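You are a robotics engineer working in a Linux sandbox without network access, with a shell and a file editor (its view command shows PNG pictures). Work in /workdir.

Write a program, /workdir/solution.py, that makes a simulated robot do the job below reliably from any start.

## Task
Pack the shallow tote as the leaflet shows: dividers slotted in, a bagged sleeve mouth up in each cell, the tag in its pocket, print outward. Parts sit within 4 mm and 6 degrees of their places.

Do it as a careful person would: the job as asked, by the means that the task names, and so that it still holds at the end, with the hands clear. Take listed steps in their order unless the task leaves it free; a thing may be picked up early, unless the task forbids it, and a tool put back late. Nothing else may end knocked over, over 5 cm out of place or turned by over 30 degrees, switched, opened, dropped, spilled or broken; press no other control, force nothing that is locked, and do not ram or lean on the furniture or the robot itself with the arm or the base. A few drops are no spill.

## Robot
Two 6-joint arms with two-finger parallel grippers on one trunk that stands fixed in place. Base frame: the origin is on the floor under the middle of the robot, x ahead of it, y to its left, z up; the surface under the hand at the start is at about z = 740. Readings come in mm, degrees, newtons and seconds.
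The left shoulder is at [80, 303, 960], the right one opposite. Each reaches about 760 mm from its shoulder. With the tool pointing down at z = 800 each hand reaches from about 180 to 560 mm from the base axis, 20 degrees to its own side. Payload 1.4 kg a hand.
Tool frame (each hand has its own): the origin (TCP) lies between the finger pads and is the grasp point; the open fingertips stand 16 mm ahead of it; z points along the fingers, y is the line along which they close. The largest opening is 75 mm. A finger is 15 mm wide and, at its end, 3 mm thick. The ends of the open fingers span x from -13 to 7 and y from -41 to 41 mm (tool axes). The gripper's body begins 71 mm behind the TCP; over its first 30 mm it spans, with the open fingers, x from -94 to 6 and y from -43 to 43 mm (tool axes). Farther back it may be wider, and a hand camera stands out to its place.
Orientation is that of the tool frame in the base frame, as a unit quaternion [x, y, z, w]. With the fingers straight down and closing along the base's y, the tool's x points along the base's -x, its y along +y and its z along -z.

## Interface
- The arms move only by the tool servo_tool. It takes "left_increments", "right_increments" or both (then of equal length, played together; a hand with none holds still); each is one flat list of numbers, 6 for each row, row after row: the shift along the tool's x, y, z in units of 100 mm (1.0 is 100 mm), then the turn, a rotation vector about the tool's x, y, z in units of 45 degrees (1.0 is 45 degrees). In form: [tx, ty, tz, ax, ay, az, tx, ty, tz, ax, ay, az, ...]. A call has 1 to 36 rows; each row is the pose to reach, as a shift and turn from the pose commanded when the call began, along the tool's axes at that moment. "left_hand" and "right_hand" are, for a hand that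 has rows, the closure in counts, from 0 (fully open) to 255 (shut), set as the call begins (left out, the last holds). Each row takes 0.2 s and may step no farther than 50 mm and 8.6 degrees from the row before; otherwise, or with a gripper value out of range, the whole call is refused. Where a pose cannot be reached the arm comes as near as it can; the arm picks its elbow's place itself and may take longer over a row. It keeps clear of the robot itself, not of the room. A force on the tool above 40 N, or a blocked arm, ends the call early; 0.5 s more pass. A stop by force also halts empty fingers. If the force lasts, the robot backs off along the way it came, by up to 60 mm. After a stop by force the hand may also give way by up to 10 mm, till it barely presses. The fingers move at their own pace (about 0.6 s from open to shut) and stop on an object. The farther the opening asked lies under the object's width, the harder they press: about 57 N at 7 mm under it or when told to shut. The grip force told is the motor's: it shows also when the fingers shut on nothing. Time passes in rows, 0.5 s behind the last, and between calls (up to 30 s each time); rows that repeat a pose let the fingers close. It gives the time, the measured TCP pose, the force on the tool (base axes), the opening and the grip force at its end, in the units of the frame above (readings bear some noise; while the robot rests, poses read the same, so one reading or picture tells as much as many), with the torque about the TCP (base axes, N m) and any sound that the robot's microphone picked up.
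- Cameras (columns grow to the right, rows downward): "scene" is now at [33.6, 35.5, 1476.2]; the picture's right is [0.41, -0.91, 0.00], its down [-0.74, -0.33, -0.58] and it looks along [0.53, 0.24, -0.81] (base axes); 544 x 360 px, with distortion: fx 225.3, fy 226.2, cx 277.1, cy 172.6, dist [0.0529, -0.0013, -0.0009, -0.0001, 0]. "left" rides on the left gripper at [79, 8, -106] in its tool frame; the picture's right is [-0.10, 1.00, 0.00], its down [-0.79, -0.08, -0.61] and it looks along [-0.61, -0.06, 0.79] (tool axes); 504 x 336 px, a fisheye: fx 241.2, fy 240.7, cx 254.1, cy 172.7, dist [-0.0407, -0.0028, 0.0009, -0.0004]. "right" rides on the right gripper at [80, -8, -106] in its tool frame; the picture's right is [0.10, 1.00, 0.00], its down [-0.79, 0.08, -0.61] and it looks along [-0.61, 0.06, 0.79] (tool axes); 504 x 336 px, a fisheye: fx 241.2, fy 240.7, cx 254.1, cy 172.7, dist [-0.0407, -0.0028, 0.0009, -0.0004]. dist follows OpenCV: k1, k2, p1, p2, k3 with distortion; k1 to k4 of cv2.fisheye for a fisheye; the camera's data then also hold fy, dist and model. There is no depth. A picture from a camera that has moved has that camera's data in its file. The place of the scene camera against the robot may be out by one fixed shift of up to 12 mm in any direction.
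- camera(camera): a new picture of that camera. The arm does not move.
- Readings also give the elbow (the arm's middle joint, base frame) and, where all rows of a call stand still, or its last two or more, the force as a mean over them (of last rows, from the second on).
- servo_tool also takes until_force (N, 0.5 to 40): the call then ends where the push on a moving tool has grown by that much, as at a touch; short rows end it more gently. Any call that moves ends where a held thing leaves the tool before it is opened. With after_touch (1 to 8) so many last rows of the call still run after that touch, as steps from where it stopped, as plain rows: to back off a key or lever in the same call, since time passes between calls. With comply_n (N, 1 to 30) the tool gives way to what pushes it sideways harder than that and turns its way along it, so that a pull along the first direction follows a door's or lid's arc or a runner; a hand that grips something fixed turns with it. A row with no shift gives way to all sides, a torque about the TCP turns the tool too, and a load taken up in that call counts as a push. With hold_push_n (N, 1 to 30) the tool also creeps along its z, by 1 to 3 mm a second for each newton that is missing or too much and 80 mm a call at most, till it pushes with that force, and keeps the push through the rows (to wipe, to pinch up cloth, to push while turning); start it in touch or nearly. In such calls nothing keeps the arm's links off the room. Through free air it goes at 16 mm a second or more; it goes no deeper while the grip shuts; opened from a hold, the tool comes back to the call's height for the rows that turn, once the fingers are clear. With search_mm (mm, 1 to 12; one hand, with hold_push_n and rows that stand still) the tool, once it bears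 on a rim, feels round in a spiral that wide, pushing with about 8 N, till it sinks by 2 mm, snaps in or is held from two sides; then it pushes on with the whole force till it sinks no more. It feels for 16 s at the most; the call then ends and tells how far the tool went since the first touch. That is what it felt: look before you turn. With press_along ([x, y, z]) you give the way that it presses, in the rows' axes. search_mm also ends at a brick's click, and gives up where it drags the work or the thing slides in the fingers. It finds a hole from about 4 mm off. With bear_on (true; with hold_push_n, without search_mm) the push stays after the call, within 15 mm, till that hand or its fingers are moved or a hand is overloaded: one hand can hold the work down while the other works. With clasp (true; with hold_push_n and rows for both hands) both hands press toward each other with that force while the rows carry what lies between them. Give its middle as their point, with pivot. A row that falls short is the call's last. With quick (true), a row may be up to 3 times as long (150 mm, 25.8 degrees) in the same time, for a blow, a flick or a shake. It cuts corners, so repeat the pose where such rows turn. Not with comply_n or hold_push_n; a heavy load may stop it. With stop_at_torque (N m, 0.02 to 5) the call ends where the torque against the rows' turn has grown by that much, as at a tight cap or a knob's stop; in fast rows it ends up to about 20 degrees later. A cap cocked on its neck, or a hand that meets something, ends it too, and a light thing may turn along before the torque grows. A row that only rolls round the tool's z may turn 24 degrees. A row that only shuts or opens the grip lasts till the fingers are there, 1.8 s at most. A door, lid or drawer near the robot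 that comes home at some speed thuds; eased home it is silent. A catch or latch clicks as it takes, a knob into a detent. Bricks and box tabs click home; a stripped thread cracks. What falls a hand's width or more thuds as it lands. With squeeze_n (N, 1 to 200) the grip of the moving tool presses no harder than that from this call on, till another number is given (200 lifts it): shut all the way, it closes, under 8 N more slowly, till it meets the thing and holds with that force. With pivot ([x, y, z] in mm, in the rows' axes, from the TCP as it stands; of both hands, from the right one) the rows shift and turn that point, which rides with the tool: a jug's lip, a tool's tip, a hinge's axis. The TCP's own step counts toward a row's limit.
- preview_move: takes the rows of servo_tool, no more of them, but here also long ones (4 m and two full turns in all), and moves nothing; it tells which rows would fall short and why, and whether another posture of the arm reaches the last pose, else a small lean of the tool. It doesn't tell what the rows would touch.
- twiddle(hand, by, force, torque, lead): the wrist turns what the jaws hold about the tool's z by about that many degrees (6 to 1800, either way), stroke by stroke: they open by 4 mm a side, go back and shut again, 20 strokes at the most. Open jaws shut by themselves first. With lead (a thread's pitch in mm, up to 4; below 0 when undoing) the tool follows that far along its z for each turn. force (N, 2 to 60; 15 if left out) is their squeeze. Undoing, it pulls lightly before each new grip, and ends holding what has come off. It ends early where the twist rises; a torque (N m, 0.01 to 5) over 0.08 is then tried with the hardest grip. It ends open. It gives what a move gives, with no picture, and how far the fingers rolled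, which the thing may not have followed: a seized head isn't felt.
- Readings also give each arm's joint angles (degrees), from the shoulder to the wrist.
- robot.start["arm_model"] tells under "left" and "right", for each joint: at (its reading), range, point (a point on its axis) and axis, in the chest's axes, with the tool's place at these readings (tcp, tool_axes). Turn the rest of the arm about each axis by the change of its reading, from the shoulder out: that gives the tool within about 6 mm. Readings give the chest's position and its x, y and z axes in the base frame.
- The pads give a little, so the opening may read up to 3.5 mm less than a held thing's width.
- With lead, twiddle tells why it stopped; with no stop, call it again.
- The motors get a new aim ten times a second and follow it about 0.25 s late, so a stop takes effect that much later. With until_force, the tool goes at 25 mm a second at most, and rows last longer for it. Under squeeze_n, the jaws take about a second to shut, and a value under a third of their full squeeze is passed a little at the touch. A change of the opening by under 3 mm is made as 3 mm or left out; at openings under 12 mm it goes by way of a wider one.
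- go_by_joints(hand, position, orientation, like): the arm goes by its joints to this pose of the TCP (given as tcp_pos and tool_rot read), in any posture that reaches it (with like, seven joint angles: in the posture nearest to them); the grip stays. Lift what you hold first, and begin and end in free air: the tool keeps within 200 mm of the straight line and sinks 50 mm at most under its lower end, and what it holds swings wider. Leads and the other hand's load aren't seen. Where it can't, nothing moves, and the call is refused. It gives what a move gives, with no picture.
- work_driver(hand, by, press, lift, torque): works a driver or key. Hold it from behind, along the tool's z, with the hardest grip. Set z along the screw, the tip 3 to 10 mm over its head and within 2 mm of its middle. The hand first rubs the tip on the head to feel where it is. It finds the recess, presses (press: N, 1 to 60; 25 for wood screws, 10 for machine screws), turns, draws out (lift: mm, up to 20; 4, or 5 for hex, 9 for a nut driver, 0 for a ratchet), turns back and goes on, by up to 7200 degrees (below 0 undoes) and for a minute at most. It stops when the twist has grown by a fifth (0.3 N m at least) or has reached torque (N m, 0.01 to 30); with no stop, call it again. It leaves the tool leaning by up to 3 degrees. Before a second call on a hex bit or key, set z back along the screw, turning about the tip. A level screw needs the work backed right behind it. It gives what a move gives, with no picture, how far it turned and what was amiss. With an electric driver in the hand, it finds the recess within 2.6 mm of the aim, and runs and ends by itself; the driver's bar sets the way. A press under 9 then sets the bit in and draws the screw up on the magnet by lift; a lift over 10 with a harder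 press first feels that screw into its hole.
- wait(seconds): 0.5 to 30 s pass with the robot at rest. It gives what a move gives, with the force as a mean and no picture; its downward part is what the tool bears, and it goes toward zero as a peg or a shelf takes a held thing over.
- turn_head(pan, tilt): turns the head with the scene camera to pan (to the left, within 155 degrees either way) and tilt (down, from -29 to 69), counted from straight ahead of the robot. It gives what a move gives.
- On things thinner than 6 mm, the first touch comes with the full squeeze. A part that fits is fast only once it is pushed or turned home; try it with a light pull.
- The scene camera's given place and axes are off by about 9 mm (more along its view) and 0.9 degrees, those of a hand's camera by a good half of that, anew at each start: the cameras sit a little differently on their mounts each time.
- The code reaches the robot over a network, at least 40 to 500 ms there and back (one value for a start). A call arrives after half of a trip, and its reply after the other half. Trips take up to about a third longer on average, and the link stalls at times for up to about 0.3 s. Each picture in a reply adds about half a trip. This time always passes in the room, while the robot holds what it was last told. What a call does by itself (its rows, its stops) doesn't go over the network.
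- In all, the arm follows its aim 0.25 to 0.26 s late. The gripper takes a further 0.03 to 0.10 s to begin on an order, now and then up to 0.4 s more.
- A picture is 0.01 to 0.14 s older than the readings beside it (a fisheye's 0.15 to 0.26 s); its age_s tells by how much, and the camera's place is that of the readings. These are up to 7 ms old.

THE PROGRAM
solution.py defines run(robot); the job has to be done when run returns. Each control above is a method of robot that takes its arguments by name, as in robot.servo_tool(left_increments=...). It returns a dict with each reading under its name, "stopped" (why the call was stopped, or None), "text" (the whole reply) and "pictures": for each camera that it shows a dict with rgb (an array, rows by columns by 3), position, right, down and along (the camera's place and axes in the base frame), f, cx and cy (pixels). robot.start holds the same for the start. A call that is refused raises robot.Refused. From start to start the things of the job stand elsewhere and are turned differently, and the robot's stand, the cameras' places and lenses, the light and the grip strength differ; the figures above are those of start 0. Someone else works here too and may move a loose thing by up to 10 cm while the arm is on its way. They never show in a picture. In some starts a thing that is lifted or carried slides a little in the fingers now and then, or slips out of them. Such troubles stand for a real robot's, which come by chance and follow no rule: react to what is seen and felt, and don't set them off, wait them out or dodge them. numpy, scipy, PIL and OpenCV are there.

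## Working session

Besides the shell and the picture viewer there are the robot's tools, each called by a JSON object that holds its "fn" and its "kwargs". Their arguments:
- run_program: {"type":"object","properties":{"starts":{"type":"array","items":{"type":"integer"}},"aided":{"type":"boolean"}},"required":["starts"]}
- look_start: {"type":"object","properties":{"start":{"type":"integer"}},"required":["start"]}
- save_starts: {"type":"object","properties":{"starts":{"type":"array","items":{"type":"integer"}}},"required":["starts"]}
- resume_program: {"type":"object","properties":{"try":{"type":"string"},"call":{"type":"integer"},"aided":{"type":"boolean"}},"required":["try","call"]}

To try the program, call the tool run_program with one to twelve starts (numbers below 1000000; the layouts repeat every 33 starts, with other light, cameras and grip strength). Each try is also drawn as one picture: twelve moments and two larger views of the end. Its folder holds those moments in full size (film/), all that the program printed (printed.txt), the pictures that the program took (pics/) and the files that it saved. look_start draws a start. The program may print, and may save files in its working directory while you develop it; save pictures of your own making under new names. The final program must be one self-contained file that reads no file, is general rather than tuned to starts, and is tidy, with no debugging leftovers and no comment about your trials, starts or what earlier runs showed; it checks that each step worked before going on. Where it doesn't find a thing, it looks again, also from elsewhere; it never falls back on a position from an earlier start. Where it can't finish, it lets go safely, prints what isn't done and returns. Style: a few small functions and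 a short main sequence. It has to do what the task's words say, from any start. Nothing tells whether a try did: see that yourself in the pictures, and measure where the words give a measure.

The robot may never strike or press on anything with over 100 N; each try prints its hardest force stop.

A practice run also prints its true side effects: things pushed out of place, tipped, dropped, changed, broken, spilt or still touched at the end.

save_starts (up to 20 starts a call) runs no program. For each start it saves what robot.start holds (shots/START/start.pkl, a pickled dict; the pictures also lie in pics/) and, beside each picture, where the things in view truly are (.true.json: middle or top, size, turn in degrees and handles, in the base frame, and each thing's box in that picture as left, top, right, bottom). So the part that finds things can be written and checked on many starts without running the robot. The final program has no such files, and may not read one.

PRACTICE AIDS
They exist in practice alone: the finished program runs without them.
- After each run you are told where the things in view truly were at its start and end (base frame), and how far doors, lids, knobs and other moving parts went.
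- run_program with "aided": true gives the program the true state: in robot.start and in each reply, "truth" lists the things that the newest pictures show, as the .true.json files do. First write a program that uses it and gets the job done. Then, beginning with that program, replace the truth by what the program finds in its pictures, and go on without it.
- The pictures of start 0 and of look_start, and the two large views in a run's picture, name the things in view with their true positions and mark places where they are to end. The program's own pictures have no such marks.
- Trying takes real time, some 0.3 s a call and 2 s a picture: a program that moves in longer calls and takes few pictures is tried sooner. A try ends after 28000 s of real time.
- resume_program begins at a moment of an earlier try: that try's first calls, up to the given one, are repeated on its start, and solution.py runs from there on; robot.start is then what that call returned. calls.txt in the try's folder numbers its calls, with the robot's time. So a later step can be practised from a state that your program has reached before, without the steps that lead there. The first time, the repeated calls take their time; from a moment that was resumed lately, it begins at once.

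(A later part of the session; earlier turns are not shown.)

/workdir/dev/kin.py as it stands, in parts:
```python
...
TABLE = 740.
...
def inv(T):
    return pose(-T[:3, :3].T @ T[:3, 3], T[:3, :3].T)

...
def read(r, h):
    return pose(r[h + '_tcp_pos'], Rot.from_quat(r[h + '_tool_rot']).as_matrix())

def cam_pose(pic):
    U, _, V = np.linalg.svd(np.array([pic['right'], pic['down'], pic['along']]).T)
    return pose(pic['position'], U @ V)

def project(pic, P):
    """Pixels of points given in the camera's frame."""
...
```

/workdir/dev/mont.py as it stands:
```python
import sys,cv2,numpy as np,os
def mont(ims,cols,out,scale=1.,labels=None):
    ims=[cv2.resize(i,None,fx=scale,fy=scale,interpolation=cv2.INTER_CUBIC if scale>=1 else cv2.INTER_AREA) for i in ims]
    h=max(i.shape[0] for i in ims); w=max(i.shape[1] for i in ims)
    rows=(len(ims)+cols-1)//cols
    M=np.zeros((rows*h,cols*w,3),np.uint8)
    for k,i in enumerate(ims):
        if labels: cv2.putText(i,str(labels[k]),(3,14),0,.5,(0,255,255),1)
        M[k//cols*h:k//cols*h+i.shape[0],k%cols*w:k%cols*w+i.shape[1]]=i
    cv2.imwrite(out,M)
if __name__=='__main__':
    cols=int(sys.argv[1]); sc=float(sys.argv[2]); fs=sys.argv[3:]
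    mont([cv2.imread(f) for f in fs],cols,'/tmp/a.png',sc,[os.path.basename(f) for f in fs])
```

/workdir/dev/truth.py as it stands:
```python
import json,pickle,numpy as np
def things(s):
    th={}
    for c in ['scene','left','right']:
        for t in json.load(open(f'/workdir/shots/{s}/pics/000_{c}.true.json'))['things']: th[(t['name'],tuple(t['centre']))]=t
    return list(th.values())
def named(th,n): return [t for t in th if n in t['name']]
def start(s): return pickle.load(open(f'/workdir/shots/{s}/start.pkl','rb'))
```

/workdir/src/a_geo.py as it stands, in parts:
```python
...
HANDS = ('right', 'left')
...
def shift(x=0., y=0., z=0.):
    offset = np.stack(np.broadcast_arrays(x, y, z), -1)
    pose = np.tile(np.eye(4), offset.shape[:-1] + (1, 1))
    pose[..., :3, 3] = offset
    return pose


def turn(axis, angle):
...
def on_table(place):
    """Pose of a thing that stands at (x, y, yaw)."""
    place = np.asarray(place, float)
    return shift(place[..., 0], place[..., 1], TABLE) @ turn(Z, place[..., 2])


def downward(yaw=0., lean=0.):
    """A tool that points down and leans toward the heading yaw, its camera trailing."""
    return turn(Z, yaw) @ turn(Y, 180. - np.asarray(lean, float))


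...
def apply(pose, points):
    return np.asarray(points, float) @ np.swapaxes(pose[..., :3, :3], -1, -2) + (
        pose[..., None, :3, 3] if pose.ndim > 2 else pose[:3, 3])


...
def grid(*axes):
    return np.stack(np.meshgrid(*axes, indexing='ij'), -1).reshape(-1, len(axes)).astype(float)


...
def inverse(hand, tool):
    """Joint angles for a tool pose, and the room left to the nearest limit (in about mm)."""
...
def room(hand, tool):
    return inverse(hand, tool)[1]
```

```bash
cd /workdir; cat > /tmp/p1.py <<'EOF'
import sys,pickle,time; sys.path[:0]=['/workdir/dev','/workdir/src']
from a_geo import *
np.set_printoptions(precision=0,suppress=True,linewidth=200)
L=pickle.load(open('/workdir/dev/layouts.pkl','rb'))
LEANS=(0,9,17,25)
parts=[('long',shift(2.5,72,48),[shift(0,0,43)],(35,),4)]+[('cross',shift(52.5,y,48),[shift(x,0,43)@turn(Z,90) for x in(0,69,-69)],(30,50),4) for y in (24,-24,-72)]+[('tag',shift(-112.5,-35,78)@turn(Z,-90),[shift(0,-102.2,78)],(0,),-1)]
def low(hand,T,up): return np.minimum(room(hand,T),room(hand,shift(z=up)@T))
def pickopts(stand,part):
    name,at,_,us,d=part; o=[]
    for hand in HANDS:
        for flip in (0,180):
            for lean in LEANS:
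                for u in us:
                    G=turn(Z,flip)@shift(-u,0,-d)@downward(0,lean)
                    o.append((hand,G,low(hand,stand@at@G,30),flip,lean,u))
    return o
def margins(lay,T):
    stand=on_table(lay['stand']); M=[]
    for k,part in enumerate(parts):
        best=np.full(len(T),-999.)
        per=[]
        for place in part[2]:
            b=np.full(len(T),-999.)
            for hand,G,m,*_ in pickopts(stand,part):
                if m<0: continue
                for f in ((0,180) if part[0]!='tag' else (0,)):
                    b=np.maximum(b,np.minimum(m,low(hand,T@place@turn(Z,f)@G,70 if part[0]!='tag' else 75)))
            per.append(b)
        M.append(np.min(per,0))
    for x in (-104,-34.5,34.5,104):
        for y in (44.5,-44.5):
            b=np.full(len(T),-999.)
            for f in (0,180):
                for lean in (15,25):
                    b=np.maximum(b,low('left',T@shift(x,y,36)@downward(f,lean),65))
            M.append(b)
    return np.array(M)
if __name__=='__main__':
  for s,lay in enumerate(L):
    stand=on_table(lay['stand'])
    print(s,'pick',np.array([max(o[2] for o in pickopts(stand,p)) for p in parts]),'now',margins(lay,on_table(lay['tote'][None]))[:,0])
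EOF
python /tmp/p1.py
```

```text
0 pick [135. 115. 121. 122.  95.] now [ -76.  -93.  -93.  -93. -190.  -28.  -17.   38.   51.  103.  117.  155.  142.]
1 pick [135. 153. 153. 151.  77.] now [118.  65.  65.  65.  68. 114. 109. 123. 128. 115. 141.  77. 137.]
2 pick [121. 112. 128. 139. 109.] now [ -1. -24. -24. -24.  20. 146. 146. 113.  87.  48.  25. -18. -39.]
3 pick [158. 157. 160. 156. 104.] now [ 19. -61. -61. -61.  28.  74.  90.  77. 108.  64. 121.  42. 118.]
4 pick [136. 152. 155. 155.  81.] now [ 57.   2. -46. -46.  49.  84.  88.  96. 115.  99. 131.  76. 134.]
5 pick [164. 126. 117. 102. 109.] now [ 88. -28. -28. -28.  78. 100.  27.  58.  -9.  10. -52. -42. -99.]
6 pick [147. 150. 150. 142.  88.] now [ 39. -22. -22. -22. -49. 130.  60. 137.  91. 133. 106. 115.  96.]
7 pick [148. 152. 155. 155.  99.] now [ 72.  67.  67.  67.  72.  17.  98.  -8.  67. -41.  29. -81. -15.]
8 pick [146. 152. 151. 144. 108.] now [ 60.  -2.  -2.  -2.  57.  96. 116. 107. 131.  94. 138.  63. 132.]
9 pick [139. 154. 154. 159. 106.] now [107. 132. 132. 132.  17.  42. 115.   6.  73. -36.  26. -83. -27.]
10 pick [125. 105. 111. 113.  92.] now [ -37.  -31.  -31.  -31. -153.  -16.  -86.   23.  -52.   55.  -25.   79.   -4.]
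11 pick [152. 163. 158. 148. 106.] now [ -8. -68. -68. -68.  20.  73.  89.  77. 107.  65. 121.  42. 119.]
12 pick [156. 160. 151. 152. 106.] now [ 46. -51. -51. -51. -55.  -6.  47.  43. 101.  85. 145. 121. 134.]
13 pick [155. 159. 158. 159. 104.] now [ 63. -28. -28. -28. -40.  12. -73.  24. -62.  28. -59.  26. -60.]
14 pick [148. 136. 112.  84. 136.] now [  22.   23.   23.   23.  -94.  -40. -110.   -0.  -75.   33.  -46.   59.  -24.]
15 pick [152. 163. 160. 150. 106.] now [122. 111. 108. 108.  58. 148. 133. 127. 145.  74. 117.  18.  55.]
16 pick [145. 159. 161. 140. 123.] now [  51.  -33.  -33.  -33.   64.   96.   42.   40.   -9.  -19.  -63.  -81. -121.]
17 pick [138. 154. 160. 157. 112.] now [ 64.  23.  23.  23.  29.  91. 121.  74. 128.  47. 121.  13.  81.]
18 pick [154. 157. 156. 160. 104.] now [117.  66.  66.  66.  89. 126.  75.  68.  23.   8. -33. -55. -91.]
19 pick [154. 159. 160. 153. 113.] now [ 66. -13. -13. -13. -41. 130. 134. 114. 134.  80. 121.  56. 101.]
20 pick [154. 129. 110.  86. 129.] now [ 90.  11.  11.  11. 104. 127.  65.  74.  19.  18. -31. -41. -86.]
21 pick [142. 153. 154. 155.  87.] now [ 45.  -2.  -2.  -2.  73.  40. 102.  29. 108.   8.  87. -21.  53.]
22 pick [159. 124. 106.  84. 125.] now [-65. -74. -74. -74. -23.   3.  88. -10.  73. -30.  49. -59.  16.]
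23 pick [110. 138. 153. 146. 121.] now [ 69.  21.   9.   9.   7. 109. 140. 154. 134. 134. 112. 103.  51.]
24 pick [138. 153. 161. 158. 116.] now [ 99.  96.  96.  96. -33.  93. 136.  63. 134.  26.  91. -18.  41.]
25 pick [154. 134. 142. 143.  99.] now [ 96.  10.  10.  10. -10.   4.  60.  51. 112.  90. 144. 119. 131.]
26 pick [145. 154. 152. 153.  93.] now [ 66.  57.  57.  57.  60. 141. 148. 122.  90.  58.  30.  -8. -33.]
27 pick [148. 162. 158. 158.  97.] now [ -14.   65.   65.   65. -125.   -5.  -46.   56.   10.  114.   62.  153.  109.]
28 pick [146. 153. 155. 155.  98.] now [ 46.   4.   4.   4. -67.  -4. -81.  26. -55.  47. -37.  60. -26.]
29 pick [151. 158. 155. 135. 129.] now [120. -40. -40. -40.  -3. -83.  -3. -61.  22. -47.  38. -42.  45.]
30 pick [153. 154. 155. 154. 104.] now [ 18.  18.  18.  18.  30. 142. 120. 140. 133.  91. 139.  37.  79.]
31 pick [142. 147. 138. 137.  96.] now [  90.   32.   21.   21. -125.  105.  110.  152.  147.  134.  129.   82.   73.]
32 pick [148. 115. 111. 102.  97.] now [ -20.  -66.  -66.  -66.   16.  -75.   12.  -78.    9.  -88.   -4. -107.  -25.]
```

```bash
cd /workdir; cat > /tmp/p2.py <<'EOF'
import sys; sys.path.insert(0,'/tmp')
from p1 import *
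def outline(a,b,n=8):
    t=np.linspace(-1,1,n)[:,None]
    return np.vstack([np.hstack([t*a,np.full((n,1),s*b),0*t]) for s in(-1,1)]+[np.hstack([np.full((n,1),s*a),t*b,0*t]) for s in(-1,1)])
def gap(T,half,P):
    Q=np.abs(apply(inv(T),P)[...,:2])-half
    return np.where(Q.max(-1)>0,norm(np.maximum(Q,0),axis=-1),Q.max(-1))
if __name__=='__main__':
  for s,lay in enumerate(L):
    t0=time.time()
    stand=on_table(lay['stand']); T0=on_table(lay['tote']); S=np.c_[lay['sleeves'],np.full(8,TABLE)]
    so=apply(stand,outline(152.5,95,16)); to=apply(T0,outline(150,100,2))
    front=min(so[:,0].min(),to[:,0].min(),S[:,0].min()-24)-15; far=to[:,0].max()+10
    C=grid(np.arange(260,560,12),np.arange(-200,200,12),np.arange(-90,91,7.5)+lay['tote'][2])
    T=on_table(C); c=apply(T,outline(150,100,2))
    ok=(c[...,0].min(-1)>front)&(c[...,0].max(-1)<far)&(gap(T,[150,104],so).min(-1)>15)
    C=C[ok];T=T[ok]; M=margins(lay,T); m=M.min(0)
    out=f'{s} front {front:.0f} far {far:.0f} best {m.max():.0f} div {M[:4].min(0).max():.0f} notag {np.delete(M,4,0).min(0).max():.0f} |'
    for need in (15,30):
        k=m>need
        if not k.any(): out+=' none |'; continue
        G=C[k]; P=lay['tote']+(G[:,None]-lay['tote'])*np.linspace(0.05,1,20)[:,None]; TP=on_table(P)
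        c=apply(TP,outline(150,100,2))
        free=(c[...,0].min((-1,-2))>front-25)&(c[...,0].max((-1,-2))<far+10)&(gap(TP,[150,104],so).min((-1,-2))>min(10,gap(T0,[150,104],so).min()-2))
        hit=(gap(TP,[150,104],S).min(1)<24+10).sum(-1)
        cost=hit*150+norm(G[:,:2]-lay['tote'][:2],axis=1)+2*abs(G[:,2]-lay['tote'][2])+1000*~free
        i=cost.argmin(); out+=f' d={G[i]-lay["tote"]} hit {hit[i]} {"" if free[i] else "BLOCKED"} |'
    print(out)
EOF
python /tmp/p2.py
```

```text
0 front 283 far 712 best -21 div 31 notag 31 | none | none |
1 front 213 far 464 best 68 div 119 notag 83 | d=[3. 0. 0.] hit 0  | d=[3. 0. 0.] hit 0  |
2 front 326 far 689 best 7 div 7 notag 7 | none | none |
3 front 220 far 565 best 52 div 64 notag 58 | d=[-24. -41.  15.] hit 1  | d=[-60. -41.  15.] hit 1  |
4 front 206 far 530 best 52 div 52 notag 52 | d=[-20. -27.  15.] hit 1  | d=[-44. -15.  22.] hit 1  |
5 front 273 far 677 best 40 div 102 notag 49 | d=[-80.  94.  -8.] hit 2  | d=[-116.   70.  -90.] hit 1  |
6 front 155 far 541 best 37 div 118 notag 90 | d=[-77. -25. -75.] hit 1  | d=[-77. -49. -75.] hit 1  |
7 front 247 far 596 best 66 div 125 notag 66 | d=[-113.   26.    0.] hit 1  | d=[-77.  86.   0.] hit 3  |
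8 front 209 far 515 best 35 div 35 notag 35 | d=[-49.   0.   0.] hit 1  | d=[-37.  12.  15.] hit 1  |
9 front 193 far 533 best 81 div 116 notag 85 | d=[-107.   48.    0.] hit 2  | d=[-59.  96.  30.] hit 3  |
10 front 282 far 674 best 14 div 100 notag 40 | none | none |
11 front 242 far 565 best 52 div 83 notag 63 | d=[-39. -38.  15.] hit 1  | d=[-51. -50.  15.] hit 1  |
12 front 235 far 647 best 28 div 76 notag 53 | d=[-54.  26.  90.] hit 0 BLOCKED | none |
13 front 271 far 673 best 24 div 122 notag 49 | d=[-129.    1.   22.] hit 0  | none |
14 front 314 far 646 best -17 div 84 notag 24 | none | none |
15 front 194 far 480 best 58 div 121 notag 87 | d=[1. 1. 0.] hit 0  | d=[-11.  13.   0.] hit 0  |
16 front 284 far 709 best 15 div 122 notag 46 | d=[-99. 104. -60.] hit 2  | none |
17 front 218 far 546 best 66 div 115 notag 83 | d=[-8. -1.  0.] hit 0  | d=[-32.  -1.   0.] hit 1  |
18 front 252 far 650 best 57 div 125 notag 66 | d=[-40. 121.   0.] hit 2  | d=[-40. 145.   0.] hit 2  |
19 front 213 far 458 best 4 div 44 notag 44 | none | none |
20 front 263 far 659 best 27 div 86 notag 55 | d=[-63.  95.   0.] hit 1  | none |
21 front 242 far 596 best 66 div 112 notag 66 | d=[-45.   7.   0.] hit 0  | d=[-69.  -5.   0.] hit 1  |
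22 front 259 far 672 best 32 div 84 notag 57 | d=[-121.  -33.   22.] hit 1  | d=[-121.  -33.   75.] hit 1  |
23 front 197 far 541 best 7 div 42 notag 42 | none | none |
24 front 178 far 529 best 83 div 119 notag 88 | d=[-48.   3.  22.] hit 1  | d=[-60.   3.  30.] hit 1  |
25 front 254 far 604 best 66 div 88 notag 66 | d=[-4. 31. 82.] hit 2  | d=[-28.  31.  82.] hit 2  |
26 front 250 far 646 best 63 div 105 notag 63 | d=[-33.  41.   0.] hit 0  | d=[-33.  65.   0.] hit 0  |
27 front 277 far 660 best 15 div 105 notag 46 | none | none |
28 front 256 far 648 best 35 div 124 notag 64 | d=[-119.   16.    0.] hit 2  | d=[-143.   16.    8.] hit 2  |
29 front 290 far 675 best 16 div 119 notag 37 | d=[-81.  67.  60.] hit 0  | none |
30 front 234 far 630 best 61 div 69 notag 61 | d=[-0. -0.  0.] hit 0  | d=[-48. -36. -15.] hit 0  |
31 front 189 far 583 best 3 div 84 notag 83 | none | none |
32 front 343 far 708 best 5 div 85 notag 5 | none | none |
```

```bash
cd /workdir; cat > /tmp/e1.py <<'EOF'
import sys,pickle; sys.path[:0]=['/workdir/dev','/workdir/src']
from kin import *
import truth
from mont import mont
def rect(pic,xs,ys,z=TABLE):
    P=np.stack(np.broadcast_arrays(xs[:,None],ys[None],z),-1)
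    uv=project(pic,apply(inv(cam_pose(pic)),P)).astype(np.float32)
    return cv2.remap(pic['rgb'],uv[...,0],uv[...,1],cv2.INTER_LINEAR)
if __name__=='__main__':
    ims=[]
    for s in [0,2,8,10,12,14,19,22,23,27,31,32]:
        pic=truth.start(s)['pictures']['scene']
        im=rect(pic,np.arange(900,100,-2.5),np.arange(750,-650,-2.5))[...,::-1].copy()
        for x in range(200,900,100): im[int((900-x)/2.5),::8]=(0,255,255)
        ims.append(im)
    mont(ims,3,'/tmp/a.png',1,[0,2,8,10,12,14,19,22,23,27,31,32])
EOF
python /tmp/e1.py
```

```text
(no output)
```

View /tmp/a.png

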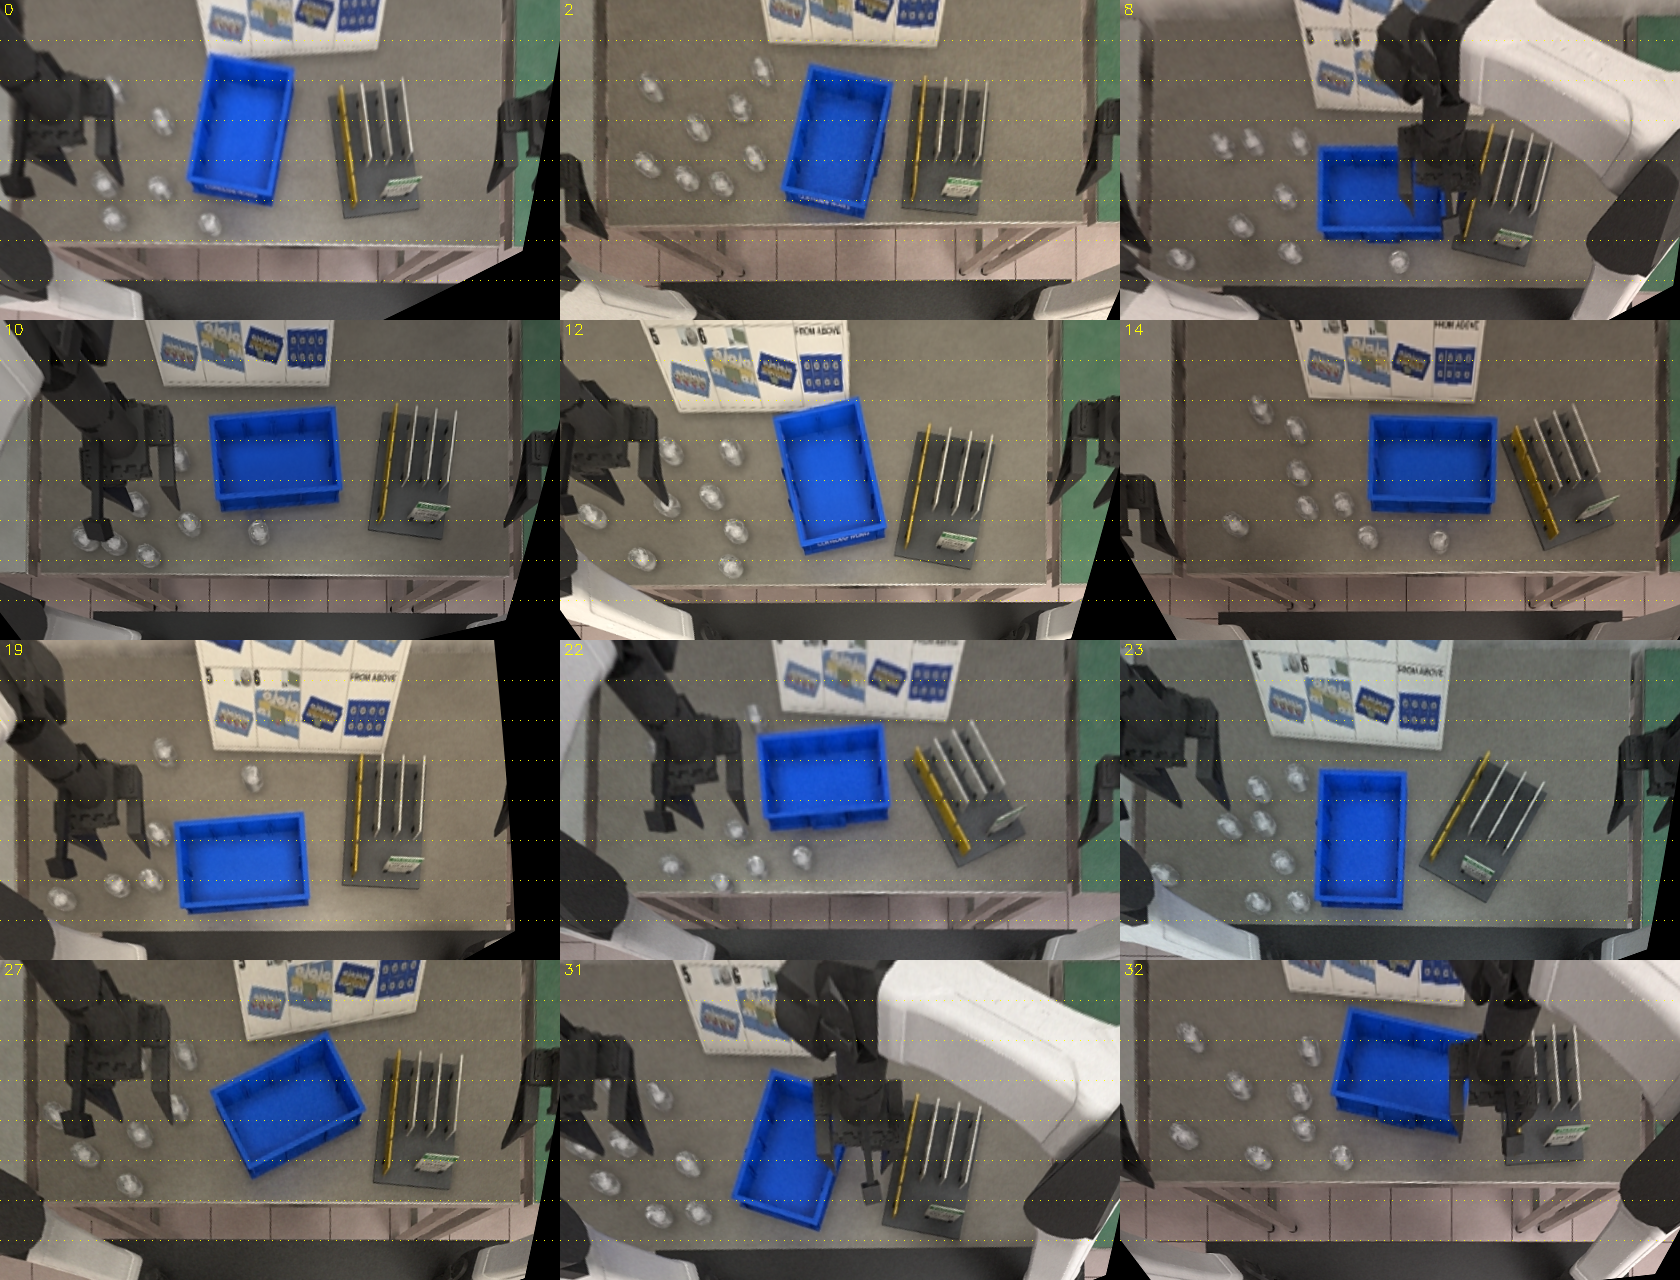

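```bash
cd /workdir; cat solution.py; ls runs/006_start20 | head -20; head -c 9000 runs/006_start20/printed.txt
```

```text
import numpy as np, cv2
from scipy.spatial.transform import Rotation as Rot

TABLE = 740.
FLIP = np.diag([-1., 1., -1.])
SIDE = {'left': 1., 'right': -1.}

def pose(p=(0, 0, 0), R=None):
    T = np.eye(4)
    T[:3, 3] = p
    if R is not None:
        T[:3, :3] = R
    return T

def turn(axes, *angles):
    return Rot.from_euler(axes, angles if len(angles) > 1 else angles[0], degrees=True).as_matrix()

def downward(yaw=0., lean=0., roll=0.):
    return turn('ZYX', yaw, -lean, roll) @ FLIP

def inv(T):
    return pose(-T[:3, :3].T @ T[:3, 3], T[:3, :3].T)

def apply(T, P):
    return np.asarray(P, float) @ T[:3, :3].T + T[:3, 3]

def twist(v):
    return pose(v[:3], Rot.from_rotvec(v[3:], degrees=True).as_matrix())

def untwist(T):
    return np.r_[T[:3, 3], Rot.from_matrix(T[:3, :3]).as_rotvec(degrees=True)]

UPPER, FORE, FORE_BEND, WRIST = 264., np.hypot(245., 60.), np.degrees(np.arctan2(60., 245.)), 74.
TIP = np.array([44., 0., 166.3])

def forward(hand, q):
    az, a, b, c, side, roll = q
    s = lambda d: np.array([np.sin(np.radians(d)), 0., np.cos(np.radians(d))])
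    w = np.array([20., 0., 960.]) + UPPER * s(a) + FORE * s(a + b - FORE_BEND) + WRIST * s(a + b + c)
    Z = turn('Z', az)
    R = Z @ turn('YXZ', a + b + c - 180., side, roll) @ FLIP
    return pose(np.array([60., 300. * SIDE[hand], 0.]) + Z @ w + R @ TIP, R)

def inverse(hand, T):
    w = T[:3, 3] - T[:3, :3] @ TIP - [60., 300. * SIDE[hand], 960.]
    az = np.degrees(np.arctan2(w[1], w[0]))
    pitch, side, roll = Rot.from_matrix(turn('Z', -az) @ T[:3, :3] @ FLIP).as_euler('YXZ', degrees=True)
    r = np.hypot(w[0], w[1]) - 20. + WRIST * np.sin(np.radians(pitch))
    z = w[2] + WRIST * np.cos(np.radians(pitch))
    d = np.hypot(r, z)
    bend = np.arccos(np.clip((d * d - UPPER ** 2 - FORE ** 2) / (2 * UPPER * FORE), -1, 1))
    a = np.degrees(np.arctan2(r, z) - np.arctan2(FORE * np.sin(bend), UPPER + FORE * np.cos(bend)))
    b = np.degrees(bend) + FORE_BEND
    return np.array([az, a, b, 180. + pitch - a - b, side, roll]), UPPER + FORE - d

def read(r, h):
    return pose(r[h + '_tcp_pos'], Rot.from_quat(r[h + '_tool_rot']).as_matrix())

def cam_pose(pic):
    U, _, V = np.linalg.svd(np.array([pic['right'], pic['down'], pic['along']]).T)
    return pose(pic['position'], U @ V)

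def project(pic, P):
    """Pixels of points given in the camera's frame."""
    P = np.asarray(P, float)
    k = pic['dist']
    rho = np.maximum(np.hypot(P[..., 0], P[..., 1]), 1e-9)
    if pic['model'] == 'fisheye':
        t = np.arctan2(rho, P[..., 2])
        u = np.minimum(t, 1.6) ** 2
        g = t * (1 + u * (k[0] + u * (k[1] + u * (k[2] + u * k[3])))) / rho
        x, y = P[..., 0] * g, P[..., 1] * g
    else:
        z = np.maximum(P[..., 2], rho / 3)
        a, b = P[..., 0] / z, P[..., 1] / z
        u = a * a + b * b
        g = 1 + u * (k[0] + u * (k[1] + u * k[4]))
        x = a * g + 2 * k[2] * a * b + k[3] * (u + 2 * a * a)
        y = b * g + k[2] * (u + 2 * b * b) + 2 * k[3] * a * b
    return np.stack([pic['cx'] + pic['f'] * x, pic['cy'] + pic['fy'] * y], -1)
import pickle
class Arm:
    def __init__(s,robot,h):
        s.robot=robot; s.h=h; s.r=robot.start; s.cmd=read(s.r,h)
    def go(s,T,step=40.,tr=7.,hold=1,grip=None,quiet=False,**kw):
        D=untwist(inv(s.cmd)@T)
        n=max(1,int(np.ceil(max(np.linalg.norm(D[:3])/step,np.linalg.norm(D[3:])/tr))))
        if n+hold>36:
            s.go(s.cmd@twist(D/2),step,tr,0,grip,True)
            return s.go(T,step,tr,hold,grip,quiet,**kw)
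        rows=[D*min(k,n)/n/[100,100,100,45,45,45] for k in range(1,n+1+hold)]
        a={s.h+'_increments':[float(x) for x in np.ravel(rows)]}
        if grip is not None: a[s.h+'_hand']=int(grip)
        s.r=s.robot.servo_tool(**a,**kw)
        s.cmd=T.copy()
        M=read(s.r,s.h)
        if not quiet: print(s.h,'go',T[:3,3].round(1),'err',(M[:3,3]-T[:3,3]).round(1),'dq',(inverse(s.h,M)[0]-inverse(s.h,T)[0]).round(2),'F',s.r[s.h+'_ft_force'],'w',s.r[s.h+'_gripper_width'],s.r['stopped'])
        return s.r
N=[0]
def snap(robot,cam,tag='',arm=None):
    r=robot.camera(camera=cam)
    pickle.dump(dict(pic=r['pictures'][cam],truth=r.get('truth'),r={k:v for k,v in arm.r.items() if k not in('pictures','text','truth')} if arm else None,cmd=arm.cmd if arm else None,cam=cam),open('snap%03d_%s_%s.pkl'%(N[0],cam,tag),'wb')); N[0]+=1
    return r
def thing(r,name):
    return [t for t in r['truth'] if name in t['name']]
np.set_printoptions(suppress=True,linewidth=200)
def run(robot):
    R=Arm(robot,'right')
    p=[330,-300,950]; T=pose(p,downward())
    R.r=robot.go_by_joints(hand=R.h,position=[float(x) for x in p],orientation=[float(x) for x in Rot.from_matrix(T[:3,:3]).as_quat()]); R.cmd=T
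    def mv(T,**k):
        R.go(T,quiet=True,**k); snap(robot,'right','fr',R)
    T=pose([480,-60,860],downward(5,10)); mv(T)
    q=inverse('right',T)[0]
    for d in [.15]*7+[-.15]*10+[.15]*7+[-1,-1,1,1,-.5,-.5,.5,.5]:
        q=q+d; mv(forward('right',q),hold=0)
    for k in range(8):
        mv(pose([480,-60,880-k*8],downward(5,10)),hold=0)
    for k in range(8):
        mv(pose([480,-60+.7*(k if k<4 else 8-k),820-k*2],downward(5,10)),hold=0)
calls.txt
film
film.png
pics
printed.txt
snap000_right_fr.pkl
snap001_right_fr.pkl
snap002_right_fr.pkl
snap003_right_fr.pkl
snap004_right_fr.pkl
snap005_right_fr.pkl
snap006_right_fr.pkl
snap007_right_fr.pkl
snap008_right_fr.pkl
snap009_right_fr.pkl
snap010_right_fr.pkl
snap011_right_fr.pkl
snap012_right_fr.pkl
snap013_right_fr.pkl
snap014_right_fr.pkl
```

```bash
cd /workdir; cat > /tmp/f1.py <<'EOF'
import sys,pickle,glob; sys.path[:0]=['/workdir/dev','/workdir/src']
from a_geo import *
import kin
np.set_printoptions(precision=2,suppress=True,linewidth=200)
for run,n in [('006_start20',60),('004_start9',20)]:
  prev=None
  for f in sorted(glob.glob(f'runs/{run}/snap*right*'))[:n]:
    d=pickle.load(open(f,'rb'))
    if prev is None: M=inv(kin.read(d['r'],'right'))@kin.cam_pose(d['pic'])
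    q=inverse('right',kin.cam_pose(d['pic'])@inv(M))[0]; c=inverse('right',d['cmd'])[0]
    if prev is not None: print('dcmd',c-prev[1],'dq',q-prev[0],'lag',c-q)
    prev=q,c
EOF
python /tmp/f1.py
```

```text
dcmd [0.15 0.15 0.15 0.15 0.15 0.15] dq [ 0.04  0.14  0.12 -0.12  0.03  0.  ] lag [ 0.17  0.6   0.01  0.12 -0.22  0.04]
dcmd [0.15 0.15 0.15 0.15 0.15 0.15] dq [0.1  0.35 0.29 0.27 0.07 0.12] lag [ 0.22  0.4  -0.14  0.   -0.14  0.06]
dcmd [0.15 0.15 0.15 0.15 0.15 0.15] dq [ 0.26  0.45 -0.21  0.33 -0.02  0.03] lag [ 0.11  0.1   0.22 -0.18  0.03  0.18]
dcmd [0.15 0.15 0.15 0.15 0.15 0.15] dq [ 0.01 -0.01  0.45  0.03  0.16  0.11] lag [ 0.25  0.26 -0.08 -0.06  0.02  0.23]
dcmd [0.15 0.15 0.15 0.15 0.15 0.15] dq [ 0.19  0.17  0.29 -0.14  0.04  0.03] lag [ 0.21  0.23 -0.22  0.23  0.13  0.35]
dcmd [0.15 0.15 0.15 0.15 0.15 0.15] dq [ 0.12  0.    0.73 -0.24  0.09  0.1 ] lag [ 0.24  0.38 -0.79  0.62  0.19  0.4 ]
dcmd [0.15 0.15 0.15 0.15 0.15 0.15] dq [ 0.3   0.2  -0.2   0.56 -0.06  0.36] lag [ 0.08  0.33 -0.44  0.21  0.4   0.2 ]
dcmd [-0.15 -0.15 -0.15 -0.15 -0.15 -0.15] dq [-0.02  0.04 -0.33  0.04  0.01  0.02] lag [-0.05  0.14 -0.27  0.03  0.24  0.03]
dcmd [-0.15 -0.15 -0.15 -0.15 -0.15 -0.15] dq [-0.09  0.05 -0.52  0.01 -0.13 -0.32] lag [-0.11 -0.05  0.11 -0.14  0.22  0.2 ]
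dcmd [-0.15 -0.15 -0.15 -0.15 -0.15 -0.15] dq [-0.17 -0.07  0.12 -0.52  0.09  0.02] lag [-0.09 -0.13 -0.17  0.23 -0.01  0.03]
dcmd [-0.15 -0.15 -0.15 -0.15 -0.15 -0.15] dq [-0.06  0.05 -0.77  0.35 -0.23 -0.27] lag [-0.18 -0.33  0.46 -0.27  0.07  0.15]
dcmd [-0.15 -0.15 -0.15 -0.15 -0.15 -0.15] dq [-0.11 -0.04  0.07 -0.14 -0.09 -0.09] lag [-0.23 -0.44  0.24 -0.28  0.01  0.09]
dcmd [-0.15 -0.15 -0.15 -0.15 -0.15 -0.15] dq [-0.22 -0.75  0.79 -0.91 -0.    0.  ] lag [-0.16  0.17 -0.7   0.47 -0.14 -0.06]
dcmd [-0.15 -0.15 -0.15 -0.15 -0.15 -0.15] dq [-0.04 -0.01 -0.76  0.38 -0.1  -0.11] lag [-0.27  0.02 -0.09 -0.06 -0.19 -0.11]
dcmd [-0.15 -0.15 -0.15 -0.15 -0.15 -0.15] dq [-0.22 -0.07 -0.18 -0.06 -0.1  -0.03] lag [-0.2  -0.06 -0.05 -0.15 -0.24 -0.22]
dcmd [-0.15 -0.15 -0.15 -0.15 -0.15 -0.15] dq [-0.2  -0.01 -0.25 -0.15 -0.01 -0.14] lag [-0.15 -0.2   0.04 -0.15 -0.38 -0.23]
dcmd [-0.15 -0.15 -0.15 -0.15 -0.15 -0.15] dq [-0.14 -0.1  -0.04 -0.15 -0.24  0.08] lag [-0.16 -0.25 -0.06 -0.15 -0.3  -0.46]
dcmd [0.15 0.15 0.15 0.15 0.15 0.15] dq [ 0.04 -0.12  0.04  0.13  0.03 -0.12] lag [-0.05  0.02  0.05 -0.13 -0.18 -0.19]
dcmd [0.15 0.15 0.15 0.15 0.15 0.15] dq [ 0.13  0.22  0.32 -0.02  0.06  0.13] lag [-0.04 -0.04 -0.13  0.04 -0.09 -0.17]
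dcmd [0.15 0.15 0.15 0.15 0.15 0.15] dq [-0.02  0.05  0.02  0.24  0.06 -0.05] lag [ 0.13  0.05 -0.   -0.04  0.    0.03]
dcmd [0.15 0.15 0.15 0.15 0.15 0.15] dq [0.09 0.01 0.13 0.05 0.08 0.2 ] lag [ 0.19  0.19  0.02  0.05  0.07 -0.02]
dcmd [0.15 0.15 0.15 0.15 0.15 0.15] dq [ 0.12 -0.04  1.03 -0.34  0.07  0.09] lag [ 0.23  0.38 -0.87  0.54  0.16  0.04]
dcmd [0.15 0.15 0.15 0.15 0.15 0.15] dq [ 0.14  0.2  -0.36  0.45  0.02  0.05] lag [ 0.24  0.34 -0.36  0.23  0.29  0.14]
dcmd [0.15 0.15 0.15 0.15 0.15 0.15] dq [0.11 0.03 0.06 0.13 0.04 0.05] lag [ 0.28  0.46 -0.27  0.25  0.4   0.25]
dcmd [-1. -1. -1. -1. -1. -1.] dq [-0.5  -0.16 -1.04 -0.75 -0.26 -0.61] lag [-0.23 -0.38 -0.23  0.   -0.34 -0.14]
dcmd [-1. -1. -1. -1. -1. -1.] dq [-1.11 -1.28 -0.96 -0.8  -1.12 -0.95] lag [-0.12 -0.1  -0.27 -0.19 -0.22 -0.19]
dcmd [1. 1. 1. 1. 1. 1.] dq [0.56 0.24 0.84 0.76 0.46 0.78] lag [ 0.32  0.65 -0.11  0.04  0.32  0.02]
dcmd [1. 1. 1. 1. 1. 1.] dq [1.18 0.78 2.21 0.36 0.74 0.76] lag [ 0.14  0.87 -1.31  0.68  0.58  0.26]
dcmd [-0.5 -0.5 -0.5 -0.5 -0.5 -0.5] dq [-0.29 -0.06 -0.66 -0.33  0.02  0.03] lag [-0.06  0.43 -1.15  0.52  0.06 -0.27]
dcmd [-0.5 -0.5 -0.5 -0.5 -0.5 -0.5] dq [-0.52 -0.03 -1.14  0.05 -0.3  -0.55] lag [-0.04 -0.05 -0.52 -0.03 -0.14 -0.22]
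dcmd [0.5 0.5 0.5 0.5 0.5 0.5] dq [0.09 0.05 0.34 0.25 0.24 0.11] lag [ 0.37  0.41 -0.35  0.22  0.12  0.17]
dcmd [0.5 0.5 0.5 0.5 0.5 0.5] dq [0.64 0.13 0.87 0.01 0.33 0.67] lag [ 0.23  0.77 -0.72  0.7   0.3   0.  ]
dcmd [-0.6  -0.64 -5.07  3.91 -0.6  -0.6 ] dq [-0.39  0.05 -5.49  4.21 -0.24 -0.25] lag [ 0.02  0.09 -0.3   0.4  -0.07 -0.35]
dcmd [ 0.   -0.05  1.92 -1.86  0.    0.  ] dq [ 0.01  0.06  1.56 -1.29  0.02 -0.01] lag [ 0.01 -0.03  0.06 -0.17 -0.09 -0.34]
dcmd [ 0.    0.04  1.74 -1.78  0.    0.  ] dq [ 0.08 -0.02  2.01 -1.95 -0.01 -0.14] lag [-0.07  0.04 -0.21 -0.   -0.08 -0.21]
dcmd [ 0.    0.12  1.59 -1.71  0.    0.  ] dq [-0.08  0.07  1.45 -1.5   0.    0.03] lag [ 0.01  0.09 -0.06 -0.22 -0.08 -0.24]
dcmd [ 0.    0.2   1.46 -1.65  0.    0.  ] dq [-0.02 -0.01  1.76 -1.82 -0.01 -0.  ] lag [ 0.02  0.3  -0.37 -0.05 -0.07 -0.24]
dcmd [ 0.    0.27  1.33 -1.6   0.    0.  ] dq [ 0.02  0.03  1.07 -1.41  0.01  0.01] lag [ 0.01  0.54 -0.11 -0.24 -0.08 -0.25]
dcmd [ 0.    0.33  1.22 -1.55  0.    0.  ] dq [ 0.08  0.09  1.31 -1.61  0.   -0.05] lag [-0.08  0.77 -0.2  -0.18 -0.09 -0.2 ]
dcmd [ 0.    0.39  1.11 -1.5   0.    0.  ] dq [-0.05  0.6   0.87 -1.43 -0.02 -0.02] lag [-0.03  0.56  0.04 -0.26 -0.06 -0.18]
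dcmd [ 0.    0.22  0.52 -0.73  0.    0.  ] dq [-0.04  0.27  0.35 -0.63  0.02  0.03] lag [ 0.01  0.51  0.22 -0.37 -0.08 -0.21]
dcmd [ 0.07  0.22  0.06 -0.27 -0.01 -0.07] dq [ 0.07  0.1   0.62 -0.58  0.01 -0.05] lag [ 0.01  0.62 -0.35 -0.05 -0.1  -0.23]
dcmd [ 0.07  0.22  0.05 -0.26 -0.01 -0.07] dq [ 0.03  0.17  0.01 -0.23 -0.02 -0.03] lag [ 0.05  0.67 -0.31 -0.09 -0.09 -0.27]
dcmd [ 0.07  0.22  0.04 -0.26 -0.01 -0.07] dq [ 0.07  0.4   0.08 -0.24 -0.   -0.09] lag [ 0.05  0.49 -0.34 -0.11 -0.1  -0.25]
dcmd [ 0.07  0.22  0.04 -0.26 -0.01 -0.07] dq [ 0.03  0.24  0.01 -0.28  0.03 -0.02] lag [ 0.09  0.48 -0.31 -0.09 -0.15 -0.3 ]
dcmd [-0.07  0.02  0.43 -0.45  0.01  0.07] dq [-0.01 -0.01 -0.01 -0.22 -0.04 -0.03] lag [ 0.03  0.5   0.13 -0.32 -0.1  -0.2 ]
dcmd [-0.07  0.02  0.42 -0.45  0.01  0.07] dq [-0.04 -0.05  0.76 -0.55  0.01  0.01] lag [-0.01  0.58 -0.21 -0.22 -0.1  -0.14]
dcmd [-0.07  0.03  0.41 -0.44  0.01  0.07] dq [-0.    0.17  0.12 -0.47 -0.01  0.  ] lag [-0.07  0.44  0.08 -0.19 -0.08 -0.07]
dcmd [ 26.84  11.19  -9.62   6.64 -26.74  -9.13] dq [ 26.48  10.42  -9.16   6.33 -26.54  -8.5 ] lag [ 0.19  0.55 -0.61  0.64 -0.13 -0.36]
dcmd [  0.61   7.78 -18.74  20.39   8.61 -19.36] dq [  0.77   8.17 -19.19  20.75   8.   -19.41] lag [ 0.03  0.16 -0.16  0.28  0.49 -0.31]
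dcmd [ -2.29  18.73 -19.6    6.56   9.52  70.28] dq [ -2.12  18.79 -20.07   6.75   9.8   69.77] lag [-0.14  0.1   0.31  0.1   0.2   0.21]
dcmd [  -0.45  -53.6    67.13  -43.96   -3.65 -100.41] dq [ -0.9  -52.94  66.93 -43.79  -2.84 -99.94] lag [ 0.3  -0.56  0.51 -0.08 -0.6  -0.26]
dcmd [-21.79  24.74 -18.29  -4.27  32.67 106.49] dq [-21.26  23.94 -17.78  -4.52  32.   105.74] lag [-0.22  0.24 -0.    0.17  0.06  0.49]
dcmd [  31.28  -22.27   27.68   -9.66  -62.69 -157.04] dq [  30.77  -22.39   28.24  -10.04  -62.16 -156.2 ] lag [ 0.29  0.37 -0.57  0.55 -0.46 -0.36]
dcmd [-16.98  14.46 -13.52  -3.08  49.32 123.29] dq [-16.7   14.32 -13.77  -2.85  48.7  122.72] lag [ 0.02  0.51 -0.32  0.32  0.16  0.21]
dcmd [-14.53   8.14 -15.65  27.23  -2.21 -66.05] dq [-14.33   8.54 -16.21  27.71  -2.26 -65.7 ] lag [-0.19  0.1   0.24 -0.16  0.21 -0.14]
dcmd [ 18.89  10.13 -13.71  -2.99 -15.57  69.35] dq [ 18.44   9.64 -12.95  -3.52 -14.88  69.12] lag [ 0.26  0.6  -0.51  0.38 -0.48  0.1 ]
dcmd [ -4.62   5.2  -13.94  22.73  -5.16  33.78] dq [ -4.38   5.17 -13.89  22.61  -5.23  33.79] lag [ 0.02  0.62 -0.56  0.5  -0.41  0.09]
dcmd [  28.96  -16.19   27.49  -21.13  -30.78 -136.39] dq [  28.7   -15.88   27.21  -21.3   -31.1  -136.  ] lag [ 0.28  0.32 -0.29  0.67 -0.08 -0.3 ]
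dcmd [-33.68 -11.7    0.21  11.97  37.9  125.86] dq [-33.45 -11.73   0.11  12.36  37.63 125.81] lag [ 0.06  0.34 -0.19  0.27  0.19 -0.26]
dcmd [ 13.39  13.21  -3.46 -10.74 -19.87 -14.33] dq [ 13.46  13.22  -3.22 -10.85 -19.23 -14.46] lag [-0.01  0.33 -0.42  0.38 -0.45 -0.13]
dcmd [  2.25 -21.46  32.4  -30.29   3.95 -89.53] dq [  2.22 -20.85  31.72 -29.65   3.55 -89.48] lag [ 0.02 -0.28  0.26 -0.26 -0.05 -0.17]
dcmd [-35.16  25.22 -32.41  34.03  36.89 -32.39] dq [-34.86  24.71 -32.27  33.85  36.44 -32.51] lag [-0.29  0.24  0.11 -0.08  0.39 -0.06]
dcmd [ 26.76 -39.1   43.17 -37.43 -27.18  82.53] dq [ 26.77 -38.51  42.92 -37.38 -26.86  81.87] lag [-0.3  -0.35  0.36 -0.13  0.07  0.6 ]
dcmd [  1.3   26.73 -28.28   6.78   8.82  14.59] dq [  0.6   25.97 -27.59   6.49   8.97  15.18] lag [ 0.4   0.4  -0.34  0.17 -0.08  0.01]
dcmd [ 13.13  21.28 -43.78  50.14 -25.03 -70.06] dq [ 13.51  21.31 -44.04  50.22 -25.22 -70.01] lag [ 0.02  0.37 -0.08  0.09  0.12 -0.04]
dcmd [ -9.69 -22.83  41.54 -38.19  20.79  98.62] dq [ -9.7  -21.94  41.32 -38.2   20.88  98.62] lag [ 0.03 -0.52  0.14  0.09  0.02 -0.04]
```

```bash
cd /workdir/runs/003_start9/pics; python /workdir/dev/mont.py 2 1.6 037_left.png 039_left.png 042_left.png 035_right.png
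```

```text
(no output)
```

View /tmp/a.png

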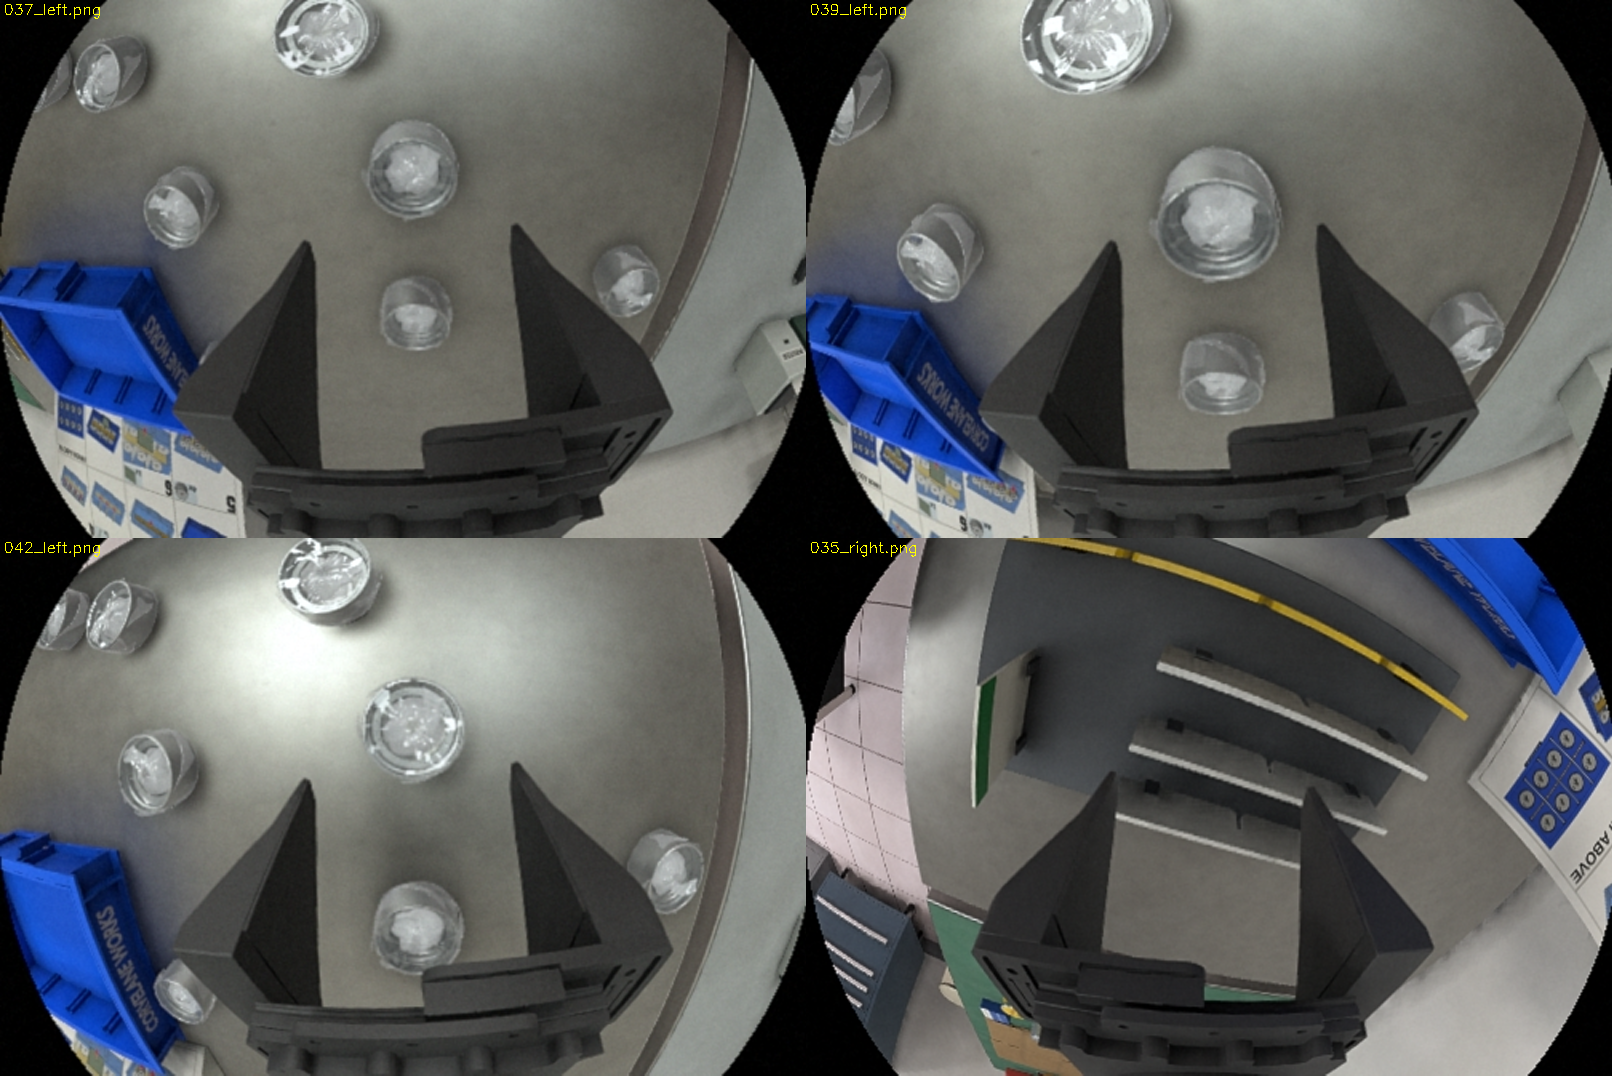

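```bash
cd /workdir; python /tmp/t.py > /dev/null; python /tmp/c.py 2>&1 | grep -A2 -E "^off\+grav |cam in"; python - <<'EOF'
import cv2,numpy as np,glob
im=cv2.imread('/workdir/runs/003_start9/pics/035_right.png')
g=im.max(2); yy,xx=np.mgrid[:336,:504]; r=np.hypot(xx-251.5,yy-167.5)
for a in range(244,258): print(a,g[(r>=a)&(r<a+1)].mean().round(),end='; ')
EOF
python dev/mont.py 3 1.1 runs/003_start9/pics/0{20,22,25,27,30,32}_right.png
```

```text
right cam in tool sd [0.18 0.26 0.24 0.06 0.07 0.05]
off rms [0.77 0.86 0.82 0.22 0.11 0.18] 
  tote [3.03 0.24 0.28] cam [ 0.07 -0.95 -7.64 -0.4   0.06  0.28] off [-0.34 -0.27  0.6  -1.39  0.51 -1.77] 
--
off+grav rms [0.71 0.89 0.39 0.21 0.13 0.18] 
  tote [0.88 0.18 0.46] cam [ 0.08 -1.68 -6.92 -0.43  0.03  0.24] off [-0.23 -1.49  0.81 -1.41  0.56 -1.7 ] 
  grav [-0.    0.83  0.41  4.44  3.38  0.  ] back [0. 0. 0. 0. 0. 0.] cmd [0. 0. 0. 0. 0. 0.] scale [0. 0. 0. 0. 0. 0.]
--
left cam in tool sd [0.62 0.4  0.55 0.04 0.06 0.06]
off rms [1.14 0.9  0.7  0.34 0.1  0.17] 
  tote [ 1.04 -4.63 -0.28] cam [-1.28  0.3   1.78  0.06  0.03 -0.04] off [-0.18  0.06  0.4  -1.42 -0.03  1.61] 
--
off+grav rms [1.03 0.94 0.57 0.29 0.15 0.19] 
  tote [ 0.53 -0.82 -0.03] cam [-1.12 -0.47  1.98 -0.05  0.01 -0.09] off [-0.1  -2.32  4.14 -1.94  0.18  1.76] 
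  grav [-0.    1.2  -4.05  0.52  5.26  0.  ] back [0. 0. 0. 0. 0. 0.] cmd [0. 0. 0. 0. 0. 0.] scale [0. 0. 0. 0. 0. 0.]
244 150.0; 245 148.0; 246 147.0; 247 147.0; 248 145.0; 249 145.0; 250 135.0; 251 128.0; 252 111.0; 253 101.0; 254 88.0; 255 71.0; 256 52.0; 257 43.0; 
```

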